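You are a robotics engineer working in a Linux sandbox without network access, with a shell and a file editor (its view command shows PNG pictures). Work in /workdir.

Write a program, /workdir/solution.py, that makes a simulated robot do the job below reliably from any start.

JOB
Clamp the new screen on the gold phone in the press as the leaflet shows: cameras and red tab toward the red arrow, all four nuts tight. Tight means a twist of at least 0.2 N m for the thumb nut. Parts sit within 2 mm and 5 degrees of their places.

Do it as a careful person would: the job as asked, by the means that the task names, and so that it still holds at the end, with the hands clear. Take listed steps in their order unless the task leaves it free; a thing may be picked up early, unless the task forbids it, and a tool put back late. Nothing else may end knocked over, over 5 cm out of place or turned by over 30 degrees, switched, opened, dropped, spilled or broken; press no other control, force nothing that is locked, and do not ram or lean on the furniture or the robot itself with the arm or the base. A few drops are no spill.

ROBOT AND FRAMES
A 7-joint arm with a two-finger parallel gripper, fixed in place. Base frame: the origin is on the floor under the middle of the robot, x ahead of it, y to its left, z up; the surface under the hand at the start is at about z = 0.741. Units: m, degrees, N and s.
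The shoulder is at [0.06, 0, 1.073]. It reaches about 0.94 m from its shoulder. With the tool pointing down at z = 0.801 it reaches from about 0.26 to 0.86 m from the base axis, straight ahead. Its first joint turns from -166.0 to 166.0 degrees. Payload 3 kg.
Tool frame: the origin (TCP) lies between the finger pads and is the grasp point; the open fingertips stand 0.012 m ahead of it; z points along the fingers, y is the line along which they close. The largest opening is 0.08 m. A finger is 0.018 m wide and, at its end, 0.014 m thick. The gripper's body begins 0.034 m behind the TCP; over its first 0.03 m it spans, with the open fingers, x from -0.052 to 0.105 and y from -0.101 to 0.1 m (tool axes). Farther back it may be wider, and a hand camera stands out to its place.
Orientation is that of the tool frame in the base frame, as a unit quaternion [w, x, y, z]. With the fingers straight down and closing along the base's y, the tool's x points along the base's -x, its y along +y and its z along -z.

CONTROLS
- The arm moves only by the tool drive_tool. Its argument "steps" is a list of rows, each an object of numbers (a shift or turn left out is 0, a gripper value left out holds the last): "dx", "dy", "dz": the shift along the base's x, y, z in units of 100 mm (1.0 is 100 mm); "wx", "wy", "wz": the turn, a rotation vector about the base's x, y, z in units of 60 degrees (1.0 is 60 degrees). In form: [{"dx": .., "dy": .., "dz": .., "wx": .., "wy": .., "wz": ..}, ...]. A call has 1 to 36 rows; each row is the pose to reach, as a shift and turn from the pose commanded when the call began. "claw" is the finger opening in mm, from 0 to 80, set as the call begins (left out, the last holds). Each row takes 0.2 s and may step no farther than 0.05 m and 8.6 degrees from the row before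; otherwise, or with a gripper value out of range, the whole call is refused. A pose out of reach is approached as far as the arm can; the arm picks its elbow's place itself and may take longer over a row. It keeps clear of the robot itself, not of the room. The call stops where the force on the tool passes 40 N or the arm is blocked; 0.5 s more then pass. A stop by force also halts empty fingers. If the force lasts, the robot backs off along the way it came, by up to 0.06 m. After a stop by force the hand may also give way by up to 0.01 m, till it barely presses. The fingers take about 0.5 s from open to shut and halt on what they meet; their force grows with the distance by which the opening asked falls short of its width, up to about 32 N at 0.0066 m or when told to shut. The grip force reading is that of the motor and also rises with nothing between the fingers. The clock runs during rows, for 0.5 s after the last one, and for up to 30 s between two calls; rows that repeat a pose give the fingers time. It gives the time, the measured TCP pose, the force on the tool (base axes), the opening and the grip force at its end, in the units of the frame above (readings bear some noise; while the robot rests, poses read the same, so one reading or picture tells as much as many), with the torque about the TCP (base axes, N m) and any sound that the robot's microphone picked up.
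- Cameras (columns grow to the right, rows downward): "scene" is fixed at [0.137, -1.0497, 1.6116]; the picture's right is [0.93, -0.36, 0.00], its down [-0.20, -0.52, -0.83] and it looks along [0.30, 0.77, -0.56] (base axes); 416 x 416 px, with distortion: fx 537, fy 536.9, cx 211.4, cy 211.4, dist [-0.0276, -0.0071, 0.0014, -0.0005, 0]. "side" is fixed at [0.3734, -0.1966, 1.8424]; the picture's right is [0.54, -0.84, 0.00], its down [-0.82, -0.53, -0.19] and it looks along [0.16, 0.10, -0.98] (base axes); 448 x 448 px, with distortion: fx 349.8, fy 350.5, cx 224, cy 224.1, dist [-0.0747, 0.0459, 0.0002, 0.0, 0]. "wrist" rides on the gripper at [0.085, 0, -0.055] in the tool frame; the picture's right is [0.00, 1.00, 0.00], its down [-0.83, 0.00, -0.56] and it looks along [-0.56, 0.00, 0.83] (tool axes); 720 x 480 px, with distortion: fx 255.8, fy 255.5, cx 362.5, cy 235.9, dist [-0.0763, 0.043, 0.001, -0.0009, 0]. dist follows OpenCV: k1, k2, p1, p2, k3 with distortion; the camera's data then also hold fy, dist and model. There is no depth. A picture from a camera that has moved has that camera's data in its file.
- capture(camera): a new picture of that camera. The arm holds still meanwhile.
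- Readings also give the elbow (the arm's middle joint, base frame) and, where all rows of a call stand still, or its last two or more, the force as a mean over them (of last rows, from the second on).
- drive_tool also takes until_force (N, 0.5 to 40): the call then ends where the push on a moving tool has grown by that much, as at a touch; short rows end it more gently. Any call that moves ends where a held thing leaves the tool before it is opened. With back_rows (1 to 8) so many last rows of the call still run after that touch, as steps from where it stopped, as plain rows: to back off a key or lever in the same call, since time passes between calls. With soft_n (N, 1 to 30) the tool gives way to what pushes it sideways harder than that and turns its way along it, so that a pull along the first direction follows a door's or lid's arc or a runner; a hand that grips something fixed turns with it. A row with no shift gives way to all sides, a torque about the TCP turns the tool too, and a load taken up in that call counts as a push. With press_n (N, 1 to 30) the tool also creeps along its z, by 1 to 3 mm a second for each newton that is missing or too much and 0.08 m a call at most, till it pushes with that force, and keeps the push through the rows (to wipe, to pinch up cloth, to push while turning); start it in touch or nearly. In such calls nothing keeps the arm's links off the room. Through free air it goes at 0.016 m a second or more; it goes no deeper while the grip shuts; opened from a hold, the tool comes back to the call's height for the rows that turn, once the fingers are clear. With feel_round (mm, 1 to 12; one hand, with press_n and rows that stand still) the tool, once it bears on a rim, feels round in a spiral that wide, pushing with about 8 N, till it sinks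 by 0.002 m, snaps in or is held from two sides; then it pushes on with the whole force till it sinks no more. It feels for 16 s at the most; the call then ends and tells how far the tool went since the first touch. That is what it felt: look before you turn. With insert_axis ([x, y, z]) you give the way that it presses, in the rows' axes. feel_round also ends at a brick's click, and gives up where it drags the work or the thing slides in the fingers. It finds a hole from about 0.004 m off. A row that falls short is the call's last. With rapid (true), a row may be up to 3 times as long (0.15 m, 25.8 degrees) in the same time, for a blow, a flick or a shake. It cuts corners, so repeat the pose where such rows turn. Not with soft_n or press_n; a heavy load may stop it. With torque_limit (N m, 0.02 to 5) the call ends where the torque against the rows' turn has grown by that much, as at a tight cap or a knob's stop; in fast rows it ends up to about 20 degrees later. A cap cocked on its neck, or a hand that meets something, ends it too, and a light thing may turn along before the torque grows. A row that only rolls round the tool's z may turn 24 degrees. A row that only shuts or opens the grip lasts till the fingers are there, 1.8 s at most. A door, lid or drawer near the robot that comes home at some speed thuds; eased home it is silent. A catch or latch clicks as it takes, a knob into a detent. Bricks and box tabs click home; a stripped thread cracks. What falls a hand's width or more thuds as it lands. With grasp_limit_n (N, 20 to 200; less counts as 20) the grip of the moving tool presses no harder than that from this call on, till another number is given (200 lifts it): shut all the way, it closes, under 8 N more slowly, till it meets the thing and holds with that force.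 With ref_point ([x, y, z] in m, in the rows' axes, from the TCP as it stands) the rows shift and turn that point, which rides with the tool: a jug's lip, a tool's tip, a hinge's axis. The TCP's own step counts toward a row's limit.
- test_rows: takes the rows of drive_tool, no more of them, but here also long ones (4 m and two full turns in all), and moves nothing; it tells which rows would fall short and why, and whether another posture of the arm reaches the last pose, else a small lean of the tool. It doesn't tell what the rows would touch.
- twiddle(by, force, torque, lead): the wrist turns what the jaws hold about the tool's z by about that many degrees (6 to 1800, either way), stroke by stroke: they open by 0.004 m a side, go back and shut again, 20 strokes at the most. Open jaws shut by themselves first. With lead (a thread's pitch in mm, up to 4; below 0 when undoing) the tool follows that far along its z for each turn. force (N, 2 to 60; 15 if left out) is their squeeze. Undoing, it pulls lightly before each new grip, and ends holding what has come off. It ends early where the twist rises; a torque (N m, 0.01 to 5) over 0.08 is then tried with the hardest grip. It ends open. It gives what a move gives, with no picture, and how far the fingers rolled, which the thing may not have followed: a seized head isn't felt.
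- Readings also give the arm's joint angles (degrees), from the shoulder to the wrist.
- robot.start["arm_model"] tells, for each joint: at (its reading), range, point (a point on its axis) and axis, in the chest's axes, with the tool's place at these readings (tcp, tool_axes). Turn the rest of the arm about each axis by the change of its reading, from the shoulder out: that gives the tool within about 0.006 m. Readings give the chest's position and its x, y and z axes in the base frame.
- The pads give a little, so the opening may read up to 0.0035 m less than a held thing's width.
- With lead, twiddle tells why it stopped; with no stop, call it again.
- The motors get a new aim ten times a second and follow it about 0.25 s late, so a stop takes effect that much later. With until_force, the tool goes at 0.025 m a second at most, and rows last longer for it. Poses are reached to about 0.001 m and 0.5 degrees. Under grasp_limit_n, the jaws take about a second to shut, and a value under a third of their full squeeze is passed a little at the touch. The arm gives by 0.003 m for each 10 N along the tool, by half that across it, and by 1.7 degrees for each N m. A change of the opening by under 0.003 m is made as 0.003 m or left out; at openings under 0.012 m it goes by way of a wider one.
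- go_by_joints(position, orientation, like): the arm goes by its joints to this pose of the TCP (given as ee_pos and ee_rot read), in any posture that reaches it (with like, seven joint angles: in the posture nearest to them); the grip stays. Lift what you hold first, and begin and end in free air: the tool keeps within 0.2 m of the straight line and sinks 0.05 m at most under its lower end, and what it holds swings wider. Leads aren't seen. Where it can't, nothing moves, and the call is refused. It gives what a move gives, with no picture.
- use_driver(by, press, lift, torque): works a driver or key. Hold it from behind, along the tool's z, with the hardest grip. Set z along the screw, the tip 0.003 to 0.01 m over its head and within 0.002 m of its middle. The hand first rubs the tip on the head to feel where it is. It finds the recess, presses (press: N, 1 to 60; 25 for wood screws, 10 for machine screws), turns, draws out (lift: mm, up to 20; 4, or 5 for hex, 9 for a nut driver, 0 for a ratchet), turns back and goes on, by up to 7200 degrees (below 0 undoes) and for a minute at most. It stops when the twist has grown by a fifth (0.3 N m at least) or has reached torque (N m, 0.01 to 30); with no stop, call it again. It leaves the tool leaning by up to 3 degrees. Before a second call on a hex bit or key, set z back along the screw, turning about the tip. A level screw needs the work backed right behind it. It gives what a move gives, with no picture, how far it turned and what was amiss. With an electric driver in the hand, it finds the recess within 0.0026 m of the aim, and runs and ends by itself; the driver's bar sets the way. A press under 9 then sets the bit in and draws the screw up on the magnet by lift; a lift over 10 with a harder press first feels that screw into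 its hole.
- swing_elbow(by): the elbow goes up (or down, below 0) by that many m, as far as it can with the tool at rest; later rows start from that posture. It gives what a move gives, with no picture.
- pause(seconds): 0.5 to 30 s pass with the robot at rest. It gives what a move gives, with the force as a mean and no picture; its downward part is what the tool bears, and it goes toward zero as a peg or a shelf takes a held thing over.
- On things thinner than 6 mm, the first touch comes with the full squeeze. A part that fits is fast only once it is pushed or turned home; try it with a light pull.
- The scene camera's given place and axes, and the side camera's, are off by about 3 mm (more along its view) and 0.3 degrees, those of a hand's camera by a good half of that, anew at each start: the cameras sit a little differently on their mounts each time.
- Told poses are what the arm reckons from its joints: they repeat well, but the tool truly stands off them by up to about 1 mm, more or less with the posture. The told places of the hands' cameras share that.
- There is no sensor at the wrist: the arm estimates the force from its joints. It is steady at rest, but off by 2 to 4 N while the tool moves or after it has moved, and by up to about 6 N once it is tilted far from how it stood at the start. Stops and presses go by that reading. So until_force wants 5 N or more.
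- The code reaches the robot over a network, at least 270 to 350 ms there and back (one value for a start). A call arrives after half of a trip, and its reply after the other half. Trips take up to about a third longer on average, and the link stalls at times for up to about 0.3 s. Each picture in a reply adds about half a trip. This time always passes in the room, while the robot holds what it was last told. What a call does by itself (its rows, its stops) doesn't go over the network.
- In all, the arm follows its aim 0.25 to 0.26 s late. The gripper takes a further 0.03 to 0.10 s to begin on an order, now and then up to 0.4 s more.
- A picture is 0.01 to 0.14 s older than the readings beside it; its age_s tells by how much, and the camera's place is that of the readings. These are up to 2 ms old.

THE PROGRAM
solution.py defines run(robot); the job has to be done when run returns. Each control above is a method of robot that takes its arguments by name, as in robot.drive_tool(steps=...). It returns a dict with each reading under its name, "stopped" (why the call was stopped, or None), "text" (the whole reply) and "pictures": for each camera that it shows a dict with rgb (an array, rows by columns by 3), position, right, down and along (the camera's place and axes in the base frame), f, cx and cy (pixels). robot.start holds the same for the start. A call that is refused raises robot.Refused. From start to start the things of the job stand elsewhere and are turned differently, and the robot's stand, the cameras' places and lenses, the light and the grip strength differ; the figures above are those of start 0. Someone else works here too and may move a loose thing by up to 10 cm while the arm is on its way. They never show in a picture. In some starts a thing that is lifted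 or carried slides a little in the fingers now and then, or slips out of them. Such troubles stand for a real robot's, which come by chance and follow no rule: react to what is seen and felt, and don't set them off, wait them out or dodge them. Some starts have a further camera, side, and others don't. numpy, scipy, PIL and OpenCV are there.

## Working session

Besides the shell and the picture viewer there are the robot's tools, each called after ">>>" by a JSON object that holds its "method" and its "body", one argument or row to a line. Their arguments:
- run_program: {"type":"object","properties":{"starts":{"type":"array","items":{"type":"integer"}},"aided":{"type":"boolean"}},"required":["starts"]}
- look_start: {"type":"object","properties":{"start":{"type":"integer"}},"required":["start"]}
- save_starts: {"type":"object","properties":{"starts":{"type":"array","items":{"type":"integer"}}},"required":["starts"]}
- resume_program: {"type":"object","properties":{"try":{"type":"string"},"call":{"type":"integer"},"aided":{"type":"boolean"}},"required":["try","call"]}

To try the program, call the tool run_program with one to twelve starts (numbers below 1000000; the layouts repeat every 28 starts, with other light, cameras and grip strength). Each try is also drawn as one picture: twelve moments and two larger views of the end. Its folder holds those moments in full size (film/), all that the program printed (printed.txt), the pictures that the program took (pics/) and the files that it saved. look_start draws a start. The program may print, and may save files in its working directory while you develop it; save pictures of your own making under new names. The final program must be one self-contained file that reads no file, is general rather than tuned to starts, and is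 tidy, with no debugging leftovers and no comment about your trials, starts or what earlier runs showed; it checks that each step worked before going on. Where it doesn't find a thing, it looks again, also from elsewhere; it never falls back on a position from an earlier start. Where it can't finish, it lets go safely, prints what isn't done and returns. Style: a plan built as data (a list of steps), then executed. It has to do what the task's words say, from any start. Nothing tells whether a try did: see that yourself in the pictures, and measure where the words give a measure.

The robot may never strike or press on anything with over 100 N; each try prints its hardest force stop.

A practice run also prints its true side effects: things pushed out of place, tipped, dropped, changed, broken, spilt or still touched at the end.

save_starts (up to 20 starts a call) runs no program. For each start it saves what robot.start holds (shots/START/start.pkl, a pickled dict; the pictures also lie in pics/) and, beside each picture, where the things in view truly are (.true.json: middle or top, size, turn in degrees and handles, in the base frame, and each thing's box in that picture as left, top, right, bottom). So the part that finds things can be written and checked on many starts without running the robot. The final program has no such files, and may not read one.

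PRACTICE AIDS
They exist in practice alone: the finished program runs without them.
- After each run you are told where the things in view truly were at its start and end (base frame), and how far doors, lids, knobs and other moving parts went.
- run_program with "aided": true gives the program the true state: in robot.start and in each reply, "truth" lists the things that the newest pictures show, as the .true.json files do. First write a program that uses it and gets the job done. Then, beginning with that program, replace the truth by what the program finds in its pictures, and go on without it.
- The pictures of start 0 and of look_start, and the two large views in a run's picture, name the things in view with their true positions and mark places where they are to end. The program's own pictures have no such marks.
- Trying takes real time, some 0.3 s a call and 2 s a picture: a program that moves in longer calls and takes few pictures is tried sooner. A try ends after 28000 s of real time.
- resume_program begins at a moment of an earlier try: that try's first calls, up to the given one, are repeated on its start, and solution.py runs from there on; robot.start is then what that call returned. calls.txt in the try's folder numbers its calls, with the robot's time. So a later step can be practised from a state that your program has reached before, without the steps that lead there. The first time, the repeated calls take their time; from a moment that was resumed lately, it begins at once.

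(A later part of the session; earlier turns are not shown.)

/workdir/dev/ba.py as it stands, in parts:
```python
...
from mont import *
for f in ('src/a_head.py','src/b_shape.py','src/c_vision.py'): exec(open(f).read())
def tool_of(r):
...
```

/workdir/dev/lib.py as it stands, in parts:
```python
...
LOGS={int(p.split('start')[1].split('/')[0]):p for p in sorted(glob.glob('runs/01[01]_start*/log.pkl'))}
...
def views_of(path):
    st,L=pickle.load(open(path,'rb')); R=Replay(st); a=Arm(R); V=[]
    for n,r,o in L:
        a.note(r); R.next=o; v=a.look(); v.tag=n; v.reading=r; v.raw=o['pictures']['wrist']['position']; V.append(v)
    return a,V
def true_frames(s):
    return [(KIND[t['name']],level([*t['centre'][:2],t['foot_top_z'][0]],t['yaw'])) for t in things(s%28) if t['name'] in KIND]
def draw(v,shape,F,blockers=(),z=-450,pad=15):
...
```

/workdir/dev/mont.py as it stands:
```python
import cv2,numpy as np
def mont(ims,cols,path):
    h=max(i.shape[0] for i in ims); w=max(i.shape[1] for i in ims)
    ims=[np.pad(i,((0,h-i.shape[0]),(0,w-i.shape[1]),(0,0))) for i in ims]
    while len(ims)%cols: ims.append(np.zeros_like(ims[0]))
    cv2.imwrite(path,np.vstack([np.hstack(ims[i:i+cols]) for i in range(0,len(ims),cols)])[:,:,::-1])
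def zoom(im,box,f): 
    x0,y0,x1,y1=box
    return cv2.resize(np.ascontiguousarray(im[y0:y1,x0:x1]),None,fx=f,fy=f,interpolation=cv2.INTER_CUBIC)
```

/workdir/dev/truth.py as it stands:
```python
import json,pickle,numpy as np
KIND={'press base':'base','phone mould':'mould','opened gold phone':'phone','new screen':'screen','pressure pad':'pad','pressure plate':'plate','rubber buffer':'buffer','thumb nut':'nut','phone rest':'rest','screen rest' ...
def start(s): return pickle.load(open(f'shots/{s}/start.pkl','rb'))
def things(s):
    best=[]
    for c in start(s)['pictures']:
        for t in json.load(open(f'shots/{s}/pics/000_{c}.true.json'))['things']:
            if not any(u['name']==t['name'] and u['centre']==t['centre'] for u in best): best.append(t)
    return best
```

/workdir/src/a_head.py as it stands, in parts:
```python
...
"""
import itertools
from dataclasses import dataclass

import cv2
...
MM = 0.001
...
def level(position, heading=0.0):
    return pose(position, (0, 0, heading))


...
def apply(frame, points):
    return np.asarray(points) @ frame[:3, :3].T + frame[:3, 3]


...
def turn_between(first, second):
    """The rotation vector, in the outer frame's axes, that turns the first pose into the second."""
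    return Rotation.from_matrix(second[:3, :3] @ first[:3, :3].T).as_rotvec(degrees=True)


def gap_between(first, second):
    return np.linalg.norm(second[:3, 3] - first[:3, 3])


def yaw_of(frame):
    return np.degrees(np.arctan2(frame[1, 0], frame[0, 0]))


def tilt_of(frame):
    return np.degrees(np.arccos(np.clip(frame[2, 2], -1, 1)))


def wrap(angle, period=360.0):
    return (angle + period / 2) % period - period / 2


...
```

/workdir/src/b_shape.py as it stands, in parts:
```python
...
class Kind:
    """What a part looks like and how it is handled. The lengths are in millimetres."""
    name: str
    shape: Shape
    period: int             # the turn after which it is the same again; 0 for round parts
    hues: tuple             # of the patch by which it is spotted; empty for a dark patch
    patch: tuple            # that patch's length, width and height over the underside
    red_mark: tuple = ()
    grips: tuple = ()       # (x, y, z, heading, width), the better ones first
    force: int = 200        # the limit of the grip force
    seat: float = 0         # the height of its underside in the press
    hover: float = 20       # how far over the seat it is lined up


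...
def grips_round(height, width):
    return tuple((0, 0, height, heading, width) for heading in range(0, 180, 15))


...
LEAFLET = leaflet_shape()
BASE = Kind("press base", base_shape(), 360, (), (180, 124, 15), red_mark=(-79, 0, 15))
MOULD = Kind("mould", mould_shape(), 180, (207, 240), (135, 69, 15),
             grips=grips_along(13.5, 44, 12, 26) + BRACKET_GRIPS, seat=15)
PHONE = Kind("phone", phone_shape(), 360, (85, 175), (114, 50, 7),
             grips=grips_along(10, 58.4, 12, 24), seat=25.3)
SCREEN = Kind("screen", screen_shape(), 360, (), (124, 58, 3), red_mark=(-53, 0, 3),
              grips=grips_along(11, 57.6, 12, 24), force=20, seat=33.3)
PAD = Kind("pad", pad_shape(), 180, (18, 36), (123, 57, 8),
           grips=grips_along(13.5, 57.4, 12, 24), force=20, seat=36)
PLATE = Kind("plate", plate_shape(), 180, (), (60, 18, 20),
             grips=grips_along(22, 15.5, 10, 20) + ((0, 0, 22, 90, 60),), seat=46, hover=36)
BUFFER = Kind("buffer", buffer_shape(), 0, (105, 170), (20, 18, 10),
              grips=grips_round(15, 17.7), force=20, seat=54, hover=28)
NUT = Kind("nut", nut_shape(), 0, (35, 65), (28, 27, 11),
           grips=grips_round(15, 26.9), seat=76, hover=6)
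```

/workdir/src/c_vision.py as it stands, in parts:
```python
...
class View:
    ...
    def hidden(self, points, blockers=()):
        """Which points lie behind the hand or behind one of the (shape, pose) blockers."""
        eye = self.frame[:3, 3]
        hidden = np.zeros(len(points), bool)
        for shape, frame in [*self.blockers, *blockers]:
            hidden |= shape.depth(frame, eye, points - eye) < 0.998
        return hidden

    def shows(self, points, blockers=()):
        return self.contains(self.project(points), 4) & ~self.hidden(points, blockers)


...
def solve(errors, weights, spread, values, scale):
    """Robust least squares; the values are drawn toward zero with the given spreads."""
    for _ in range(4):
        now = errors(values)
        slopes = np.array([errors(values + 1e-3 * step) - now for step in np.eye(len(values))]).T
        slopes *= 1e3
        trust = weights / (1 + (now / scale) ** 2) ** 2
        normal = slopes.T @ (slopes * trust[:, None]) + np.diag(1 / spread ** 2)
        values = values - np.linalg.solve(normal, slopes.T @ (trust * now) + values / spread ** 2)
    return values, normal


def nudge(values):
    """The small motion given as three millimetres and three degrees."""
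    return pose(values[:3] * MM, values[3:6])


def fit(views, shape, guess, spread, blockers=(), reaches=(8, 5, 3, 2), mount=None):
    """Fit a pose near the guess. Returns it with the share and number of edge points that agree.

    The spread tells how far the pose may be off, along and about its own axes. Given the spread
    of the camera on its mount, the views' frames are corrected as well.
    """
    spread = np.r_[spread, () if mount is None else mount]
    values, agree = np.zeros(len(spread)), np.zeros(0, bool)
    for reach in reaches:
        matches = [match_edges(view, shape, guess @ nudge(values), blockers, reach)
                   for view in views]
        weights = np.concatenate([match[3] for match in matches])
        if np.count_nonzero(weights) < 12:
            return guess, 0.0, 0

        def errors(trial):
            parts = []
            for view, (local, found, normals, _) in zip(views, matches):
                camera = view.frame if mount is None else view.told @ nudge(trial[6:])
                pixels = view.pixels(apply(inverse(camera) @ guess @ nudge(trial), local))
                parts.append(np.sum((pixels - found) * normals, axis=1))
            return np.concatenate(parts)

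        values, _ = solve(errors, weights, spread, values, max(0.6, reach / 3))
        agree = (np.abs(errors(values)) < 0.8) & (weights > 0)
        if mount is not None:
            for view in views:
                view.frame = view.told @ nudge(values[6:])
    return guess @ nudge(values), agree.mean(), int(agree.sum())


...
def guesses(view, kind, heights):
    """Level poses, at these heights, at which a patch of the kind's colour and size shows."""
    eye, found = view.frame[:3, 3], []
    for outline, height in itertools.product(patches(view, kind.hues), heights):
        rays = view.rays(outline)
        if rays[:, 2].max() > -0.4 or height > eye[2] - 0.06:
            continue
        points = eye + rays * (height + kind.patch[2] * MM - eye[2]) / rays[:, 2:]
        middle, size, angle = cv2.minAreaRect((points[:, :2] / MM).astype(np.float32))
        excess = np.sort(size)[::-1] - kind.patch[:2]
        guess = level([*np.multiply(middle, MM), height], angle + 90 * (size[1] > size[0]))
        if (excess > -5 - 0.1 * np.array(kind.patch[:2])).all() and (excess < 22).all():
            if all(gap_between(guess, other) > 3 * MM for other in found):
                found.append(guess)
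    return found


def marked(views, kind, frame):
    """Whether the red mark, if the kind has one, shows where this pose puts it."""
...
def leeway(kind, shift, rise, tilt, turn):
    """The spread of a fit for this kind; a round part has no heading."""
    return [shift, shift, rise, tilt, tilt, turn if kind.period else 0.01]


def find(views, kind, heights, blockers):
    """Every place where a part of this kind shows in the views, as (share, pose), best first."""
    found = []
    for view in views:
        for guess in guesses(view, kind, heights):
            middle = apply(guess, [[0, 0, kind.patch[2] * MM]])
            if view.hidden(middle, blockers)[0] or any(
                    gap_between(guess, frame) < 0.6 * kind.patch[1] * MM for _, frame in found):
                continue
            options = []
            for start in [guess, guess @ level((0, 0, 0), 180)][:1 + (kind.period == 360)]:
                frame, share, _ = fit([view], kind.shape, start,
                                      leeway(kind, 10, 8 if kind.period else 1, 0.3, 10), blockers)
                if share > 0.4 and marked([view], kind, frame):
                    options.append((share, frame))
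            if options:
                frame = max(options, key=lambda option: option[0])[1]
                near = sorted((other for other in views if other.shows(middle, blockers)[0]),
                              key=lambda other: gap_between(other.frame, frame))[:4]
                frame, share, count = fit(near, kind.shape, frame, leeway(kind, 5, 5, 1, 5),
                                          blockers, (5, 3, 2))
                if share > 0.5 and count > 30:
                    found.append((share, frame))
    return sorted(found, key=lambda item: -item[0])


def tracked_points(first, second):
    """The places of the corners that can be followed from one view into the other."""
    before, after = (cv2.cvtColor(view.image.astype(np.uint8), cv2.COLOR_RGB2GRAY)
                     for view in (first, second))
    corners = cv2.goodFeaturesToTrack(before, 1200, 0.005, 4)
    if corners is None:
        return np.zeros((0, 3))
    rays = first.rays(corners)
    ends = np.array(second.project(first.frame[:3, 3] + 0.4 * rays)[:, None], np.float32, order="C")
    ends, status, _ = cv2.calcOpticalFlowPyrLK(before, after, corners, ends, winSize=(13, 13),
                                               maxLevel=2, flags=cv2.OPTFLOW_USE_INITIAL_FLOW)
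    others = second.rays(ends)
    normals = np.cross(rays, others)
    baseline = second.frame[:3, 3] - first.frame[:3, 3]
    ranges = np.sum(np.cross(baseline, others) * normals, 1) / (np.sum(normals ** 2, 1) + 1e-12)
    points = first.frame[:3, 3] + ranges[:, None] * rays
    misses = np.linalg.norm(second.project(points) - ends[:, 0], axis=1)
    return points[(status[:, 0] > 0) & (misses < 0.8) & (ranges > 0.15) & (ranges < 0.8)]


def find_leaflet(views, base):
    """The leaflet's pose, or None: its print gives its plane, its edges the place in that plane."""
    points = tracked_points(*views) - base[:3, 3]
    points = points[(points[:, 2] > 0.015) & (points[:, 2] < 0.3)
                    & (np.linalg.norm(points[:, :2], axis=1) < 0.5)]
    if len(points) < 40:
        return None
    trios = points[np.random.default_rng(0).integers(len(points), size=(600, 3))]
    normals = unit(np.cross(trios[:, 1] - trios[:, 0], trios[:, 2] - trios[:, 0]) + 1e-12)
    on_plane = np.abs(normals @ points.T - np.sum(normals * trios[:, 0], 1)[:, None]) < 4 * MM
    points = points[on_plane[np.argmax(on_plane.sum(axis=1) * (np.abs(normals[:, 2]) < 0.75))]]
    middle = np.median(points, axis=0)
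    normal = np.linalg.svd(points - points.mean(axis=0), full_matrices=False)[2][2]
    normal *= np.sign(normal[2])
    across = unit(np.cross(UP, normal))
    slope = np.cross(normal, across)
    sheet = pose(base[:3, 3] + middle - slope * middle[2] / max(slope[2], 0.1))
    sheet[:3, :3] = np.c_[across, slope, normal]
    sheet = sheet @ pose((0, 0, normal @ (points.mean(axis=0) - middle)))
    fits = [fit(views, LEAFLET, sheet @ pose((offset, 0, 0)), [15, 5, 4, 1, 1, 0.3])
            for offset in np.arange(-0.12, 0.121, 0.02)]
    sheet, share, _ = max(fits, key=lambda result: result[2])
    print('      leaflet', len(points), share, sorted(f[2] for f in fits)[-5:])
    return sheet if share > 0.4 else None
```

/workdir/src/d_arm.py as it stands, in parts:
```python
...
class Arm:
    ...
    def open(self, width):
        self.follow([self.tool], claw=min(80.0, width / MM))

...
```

View /workdir/view/a.png

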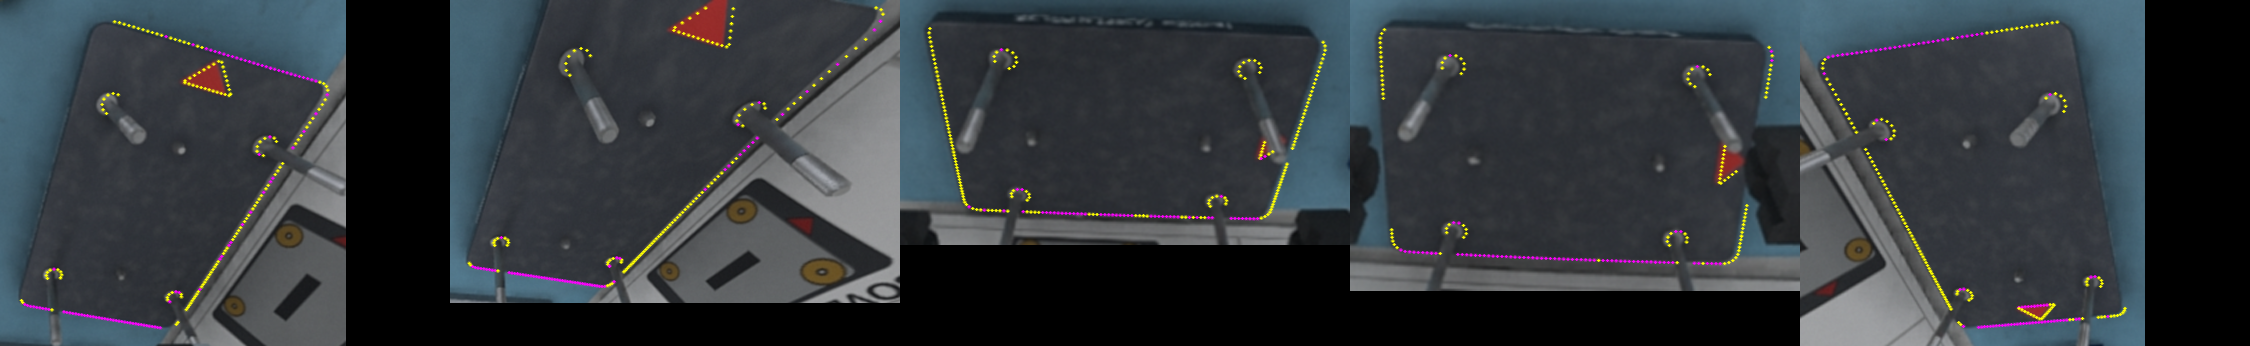

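```bash
cd /workdir && python3 - <<'E'
s=open('src/c_vision.py').read()
s=s.replace('''def fit(views, shape, guess, spread, blockers=(), reaches=(8, 5, 3, 2), mount=None):
    """Fit a pose near the guess. Returns it with the share and number of edge points that agree.

    The spread tells how far the pose may be off, along and about its own axes. Given the spread
    of the camera on its mount, the views' frames are corrected as well.
    """
    spread = np.r_[spread, () if mount is None else mount]
    values, agree = np.zeros(len(spread)), np.zeros(0, bool)
    for reach in reaches:
''','''class Fit(NamedTuple):
    frame: np.ndarray
    share: float = 0.0          # of the visible edge points, those that agree with the pose
    count: int = 0
    correction: np.ndarray = np.eye(4)


def fit(views, shape, guess, spread, blockers=(), reaches=(8, 5, 3, 2), start=0.0):
    """Fit a pose near the guess. The spread tells how far it may be off, along and about its axes.

    With six more spreads, a correction of the camera's place on the hand is fitted as well.
    """
    spread, calibrating = np.asarray(spread, float), len(spread) > 6
    values, views = start * spread, [copy.copy(view) for view in views]
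    for reach in reaches:
''')
s=s.replace("""        weights = np.concatenate([match[3] for match in matches])
        if np.count_nonzero(weights) < 12:
            return guess, 0.0, 0
""","""        weights = np.concatenate([match[3] for match in matches] + [[]])
        if np.count_nonzero(weights) < 12:
            return Fit(guess)
""")
s=s.replace("camera = view.frame if mount is None else view.told @ nudge(trial[6:])","camera = view.told @ nudge(trial[6:]) if calibrating else view.frame")
s=s.replace("""        values, _ = solve(errors, weights, spread, values, max(0.6, reach / 3))
        agree = (np.abs(errors(values)) < 0.8) & (weights > 0)
        if mount is not None:
            for view in views:
                view.frame = view.told @ nudge(values[6:])
    return guess @ nudge(values), agree.mean(), int(agree.sum())
""",'''        values = solve(errors, weights, spread, values, max(0.6, reach / 3))
        for view in views if calibrating else ():
            view.frame = view.told @ nudge(values[6:])
    agree = (np.abs(errors(values)) < 0.8) & (weights > 0)
    correction = nudge(values[6:]) if calibrating else np.eye(4)
    return Fit(guess @ nudge(values), agree.mean(), agree.sum(), correction)


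def best_fit(views, shape, guess, spread, blockers=(), enough=0.88):
    """A fit can lock onto a neighbouring edge, so a poor one is tried again from all round."""
    best = fit(views, shape, guess, spread, blockers, (4, 3, 2))
    axes = np.eye(len(spread))[np.flatnonzero(np.asarray(spread[:6]) > 1.5)]
    for start in [0.0, *(sign * axis for axis in axes for sign in (0.8, -0.8))]:
        if best.share >= enough:
            break
        best = max(best, fit(views, shape, guess, spread, blockers, start=start),
                   key=lambda result: result.share * result.count)
    return best
''')
s=s.replace("    return values, normal\n","    return values\n")
s=s.replace("and (excess < 22).all():","and (excess < room).all():").replace("    eye, found = view.frame[:3, 3], []\n","    eye, room, found = view.frame[:3, 3], 12 + 2 * kind.patch[2], []\n")
a=s.index('def find(views'); b=s.index('def tracked_points')
s=s[:a]+'''def find(views, kind, heights, blockers=(), plausible=lambda frame: True):
    """The fits for every place where a part of this kind shows in the views, the best first."""
    found, tried = [], []
    for view in views:
        for guess in filter(plausible, guesses(view, kind, heights)):
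            middle = apply(guess, [[0, 0, kind.patch[2] * MM]])
            known = [gap_between(guess, other.frame) < 0.6 * kind.patch[1] * MM for other in found]
            if any(known) or view.hidden(middle, blockers)[0]:
                continue
            spread = leeway(kind, 10, 8 if kind.period else 1, 0.3, 10)
            options = [fit([view], kind.shape, guess @ level((0, 0, 0), turn), spread, blockers)
                       for turn in ((0, 180) if kind.period == 360 else (0,))]
            options = [option for option in options
                       if option.share > 0.45 and marked([view], kind, option.frame)]
            if options:
                frame = max(options, key=lambda option: option.share).frame
                near = sorted((other for other in views if other.shows(middle, blockers)[0]),
                              key=lambda other: gap_between(other.frame, frame))[:4]
                result = best_fit(near, kind.shape, frame, leeway(kind, 4, 4, 1, 1.5), blockers,
                                  kind.usual_share - 0.1)
                if result.share > kind.usual_share - 0.25 and result.count > 30:
                    found.append(result)
    return sorted(found, key=lambda result: -result.share)


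'''+s[b:]
s=s.replace("found, tried = [], []","found = []")
s=s.replace("""    sheet, share, _ = max(fits, key=lambda result: result[2])
    print('      leaflet', len(points), share, sorted(f[2] for f in fits)[-5:])
    return sheet if share > 0.4 else None
""","""    best = max(fits, key=lambda result: result.count)
    return best.frame if best.share > 0.65 else None
""")
open('src/c_vision.py','w').write(s)
s=open('src/a_head.py').read()
s=s.replace("import itertools\nfrom dataclasses import dataclass\n","import copy\nimport itertools\nfrom dataclasses import dataclass\nfrom typing import NamedTuple\n")
open('src/a_head.py','w').write(s)
s=open('src/b_shape.py').read()
s=s.replace("(85, 175), (114, 50, 7)","(33, 178), (121, 55, 7)")
s=s.replace("    red_mark: tuple = ()\n","    red_mark: tuple = ()\n    usual_share: float = 0.9    # of its edge points that agree with a right fit\n")
s=s.replace("BRACKET_GRIPS, seat=15)","BRACKET_GRIPS, usual_share=0.8, seat=15)").replace("grips=grips_round(15, 26.9), seat","usual_share=0.75, grips=grips_round(15, 26.9), seat")
open('src/b_shape.py','w').write(s)
E
cat > dev/t9.py <<'E'
exec(open('dev/lib.py').read())
K=dict(base=BASE,mould=MOULD,pad=PAD,phone=PHONE,screen=SCREEN,plate=PLATE,buffer=BUFFER,nut=NUT)
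for s,p in LOGS.items():
    if len(sys.argv)>1 and str(s) not in sys.argv[1:]: continue
    a,V=views_of(p); t=time.time(); TF=true_frames(s)
    b=find(V[:7],BASE,[.742]); B=b[0][0]
    B,q,n,M=best_fit(V[9:],BASE.shape,level(B[:3,3],yaw_of(B)),[4,4,3,.02,.02,2,3,3,3,.3,.3,.3])
    for v in V: v.frame=v.told@M
    lf=(LEAFLET,find_leaflet(V[7:9],B))
    bl=[lf,(BASE.shape,B)]; out='%d base %s cal %.2f z %.1f leaf %.0f'%(s,['%.2f'%x[1] for x in b],q,B[2,3]*1e3,tilt_of(lf[1]))
    for k in list(K)[1:]:
        f=find(V[:7],K[k],[.742+.014*(k in('phone','screen'))],bl,lambda F:gap_between(F,B)<.6); out+=' '+k[:3]+':'
        for F,q,n,_ in f:
            d,G=min(((gap_between(F,G),G) for kk,G in TF if kk==k),key=lambda x:x[0])
            out+=' %.2f'%q+('(%.0f,%.0f%s)'%(np.linalg.norm((F-G)[:2,3])*1e3,(F-G)[2,3]*1e3,',%.0f'%wrap(yaw_of(F)-yaw_of(G),K[k].period) if K[k].period else '') if d<.01 else '!%s'%F[:3,3].round(2))
        if K[k].period and f: bl.append((K[k].shape,f[0][0]))
    print(out,'t %.1f'%(time.time()-t))
E
python3 dev/t9.py
```

```text
37 base ['0.96'] cal 0.96 z 741.1 leaf 60 mou: 0.77(1,-0,-0) pad: 0.72(1,1,-0) pho: 0.90(1,0,-1) scr: 0.80(1,-1,0) pla: 0.96(1,-1,-0) buf: 0.88(0,-1) 0.84(1,-1) 0.82(1,0) 0.80(1,-0) nut: 0.71(1,-1) 0.68(1,-1) 0.67(1,-1) 0.66(1,-1) t 29.4
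43 base ['0.97'] cal 0.98 z 741.7 leaf 61 mou: 0.71(1,1,0) pad: 0.93(1,2,1) pho: 0.84(1,0,0) scr: 0.91(0,1,-0) pla: 0.69![0.32 0.85 0.74] 0.67(2,2,0) buf: 0.92(1,1) 0.91(0,2) 0.90(1,1) 0.89(1,-1) nut: 0.68(0,-0) 0.65(1,-0) 0.65(1,-1) 0.63(0,1) t 12.6
34 base ['0.67'] cal 0.96 z 741.8 leaf 61 mou: 0.71(1,1,0) pad: 0.95(1,1,0) pho: 0.95(1,1,0) scr: 0.99(0,2,-0) pla: 0.99(1,-0,1) buf: 0.98(2,-0) 0.97(1,1) 0.96(0,1) 0.94(0,1) nut: 0.72(1,-0) 0.71(1,-0) 0.70(1,-1) 0.67(0,-1) t 9.0
38 base ['0.78'] cal 1.00 z 741.7 leaf 61 mou: 0.84(1,-0,-0) pad: 0.99(1,-1,-0) pho: 0.90(0,0,-0) scr: 0.99(1,-0,0) pla: 0.99(0,-1,-0) buf: 0.99(1,0) 0.98(1,-0) 0.98(1,0) 0.94(1,0) nut: 0.84(1,-1) 0.81(0,-1) 0.80(2,-2) 0.77(1,-1) t 8.2
40 base ['0.98'] cal 0.96 z 741.4 leaf 61 mou: 0.92(1,1,0) pad: 0.96(1,-0,-0) pho: 0.95(0,-0,-0) scr: 0.99(0,1,0) pla: 0.96(1,2,0) buf: 0.97(0,-0) 0.94(0,1) 0.93(1,0) 0.91(1,-1) nut: 0.74(1,-1) 0.73(1,-1) 0.69(1,-1) 0.69(1,-1) t 9.4
41 base ['0.88'] cal 0.99 z 740.6 leaf 61 mou: 0.80(2,-1,0) pad: 0.82(4,-2,1) pho: 0.92(1,-0,1) scr: 0.99(2,-0,0) pla: 0.88(2,-0,-0) buf: 0.92(1,-0) 0.86(2,0) 0.80(1,0) 0.78(2,0) nut: 0.75(1,-1) 0.70(2,-1) 0.66(1,-0) 0.62(1,-0) t 10.3
44 base ['0.98'] cal 0.97 z 740.3 leaf 61 mou: 0.83(1,-0,-0) pad: 0.96(0,-1,1) pho: 0.93(0,-0,-0) scr: 0.99(0,-1,-0) pla: 0.93(0,-1,-0) 0.93(0,-1,-0) buf: 0.91(0,-1) 0.88(1,-1) 0.79(0,-1) 0.78(1,0) nut: 0.79(0,-2) 0.77(0,-1) 0.73(0,-2) 0.67(1,-2) t 12.0
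45 base ['0.95'] cal 0.99 z 741.2 leaf 61 mou: 0.82(1,1,-0) pad: 0.91(1,-0,-0) pho: 0.96(1,1,-0) scr: 0.99(1,-1,0) pla: 0.94(1,1,0) buf: 0.93(0,-0) 0.89(1,-0) 0.84(0,0) 0.82(0,-0) nut: 0.74(1,-1) 0.71(0,-1) 0.68(1,-0) 0.68(0,-1) t 7.7
47 base ['0.74'] cal 0.99 z 741.0 leaf 60 mou: 0.89(0,-0,0) pad: 0.96(1,-0,-1) pho: 0.97(1,-1,-0) scr: 0.99(1,-1,0) pla: 1.00(1,-1,0) buf: 0.97(0,-0) 0.96(0,-0) 0.94(1,-1) 0.92(1,-1) nut: 0.79(0,-1) 0.79(1,-1) 0.78(1,-1) 0.75(0,-1) t 7.2
50 base ['0.80'] cal 0.98 z 740.9 leaf 61 mou: 0.83(1,0,0) pad: 0.94(2,-2,0) pho: 0.91(1,-1,0) scr: 0.98(0,0,0) pla: 0.97(0,-1,0) buf: 0.93(1,-1) 0.93(1,-0) 0.93(1,-1) 0.89(1,0) nut: 0.78(1,-2) 0.74(0,-1) 0.69(1,-2) 0.69(1,-1) t 10.0
53 base ['0.98'] cal 0.99 z 741.0 leaf 61 mou: 0.85(2,-2,1) pad: 0.97(2,-2,0) pho: 0.89(2,-4,0) scr: 0.91(2,-1,-0) pla: 0.93(2,-1,1) 0.93(2,-1,1) 0.93(2,-1,1) buf: 0.97(1,-0) 0.94(1,-1) 0.92(1,-1) 0.83(0,-2) nut: 0.84(1,-1) 0.79(0,-1) 0.74(1,-1) 0.73(0,-1) t 11.7
54 base ['0.75'] cal 0.96 z 741.3 leaf 61 mou: 0.78(1,0,0) pad: 0.78(2,-1,-1) pho: 0.90(1,-0,-0) scr: 0.97(1,-0,-0) pla: 0.98(1,-1,0) buf: 0.88(1,0) 0.85(2,-3) 0.84(1,-0) 0.80(1,-1) nut: 0.70(1,-2) 0.65(1,-1) 0.61(1,-3) 0.60(1,-3) t 11.2
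```

```bash
cd /workdir && cat > dev/t10.py <<'E'
exec(open('dev/lib.py').read())
ims=[]
for s,k,K in ((43,'plate',PLATE),(37,'pad',PAD),(54,'nut',NUT),(34,'mould',MOULD)):
    a,V=views_of(LOGS[s]); TF=true_frames(s); B=[F for kk,F in TF if kk=='base'][0]
    B,q,n,M=best_fit(V[9:],BASE.shape,B,[4,4,3,.02,.02,2,3,3,3,.3,.3,.3]); print(s,M[:3,3].round(4),turn_between(np.eye(4),M).round(2))
    for v in V: v.frame=v.told@M
    G=[F for kk,F in TF if kk==k][-1]; near=sorted([v for v in V[:7] if v.shows(G[None,:3,3]+[0,0,.01])[0]],key=lambda v:gap_between(v.frame,G))[:4]
    F,q,n,_=best_fit(near,K.shape,G,leeway(K,4,4,1,1.5)); print(q,(F-G)[:3,3].round(4),[round(fit([v],K.shape,F,leeway(K,4,4,1,1.5)).share,2) for v in near])
    ims+=[draw(v,K.shape,F,z=-400) for v in (near*4)[:4]]
mont(ims,4,'view/a.png')
E
python3 dev/t10.py
```

```text
43 [-0.002   0.0008 -0.0017] [-0.22  0.28  0.01]
0.8005181347150259 [0.0001 0.0008 0.0001] [np.float64(0.8), np.float64(0.78), np.float64(0.99), np.float64(0.83)]
37 [-0.0002 -0.0001  0.002 ] [-0.07  0.03  0.18]
0.7210526315789474 [-0.0007 -0.0006  0.0007] [np.float64(1.0), np.float64(0.93), np.float64(1.0), np.float64(0.92)]
54 [-0.0016  0.0016 -0.0005] [-0.26 -0.03  0.  ]
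0.6588628762541806 [-0.0001  0.0008 -0.0014] [np.float64(1.0), np.float64(0.65), np.float64(0.68), np.float64(0.7)]
34 [ 0.0024 -0.0004 -0.0003] [-0.15 -0.02  0.01]
0.7102272727272727 [-0.0006  0.0008  0.0009] [np.float64(0.85), np.float64(0.75), np.float64(0.7), np.float64(0.82)]
```

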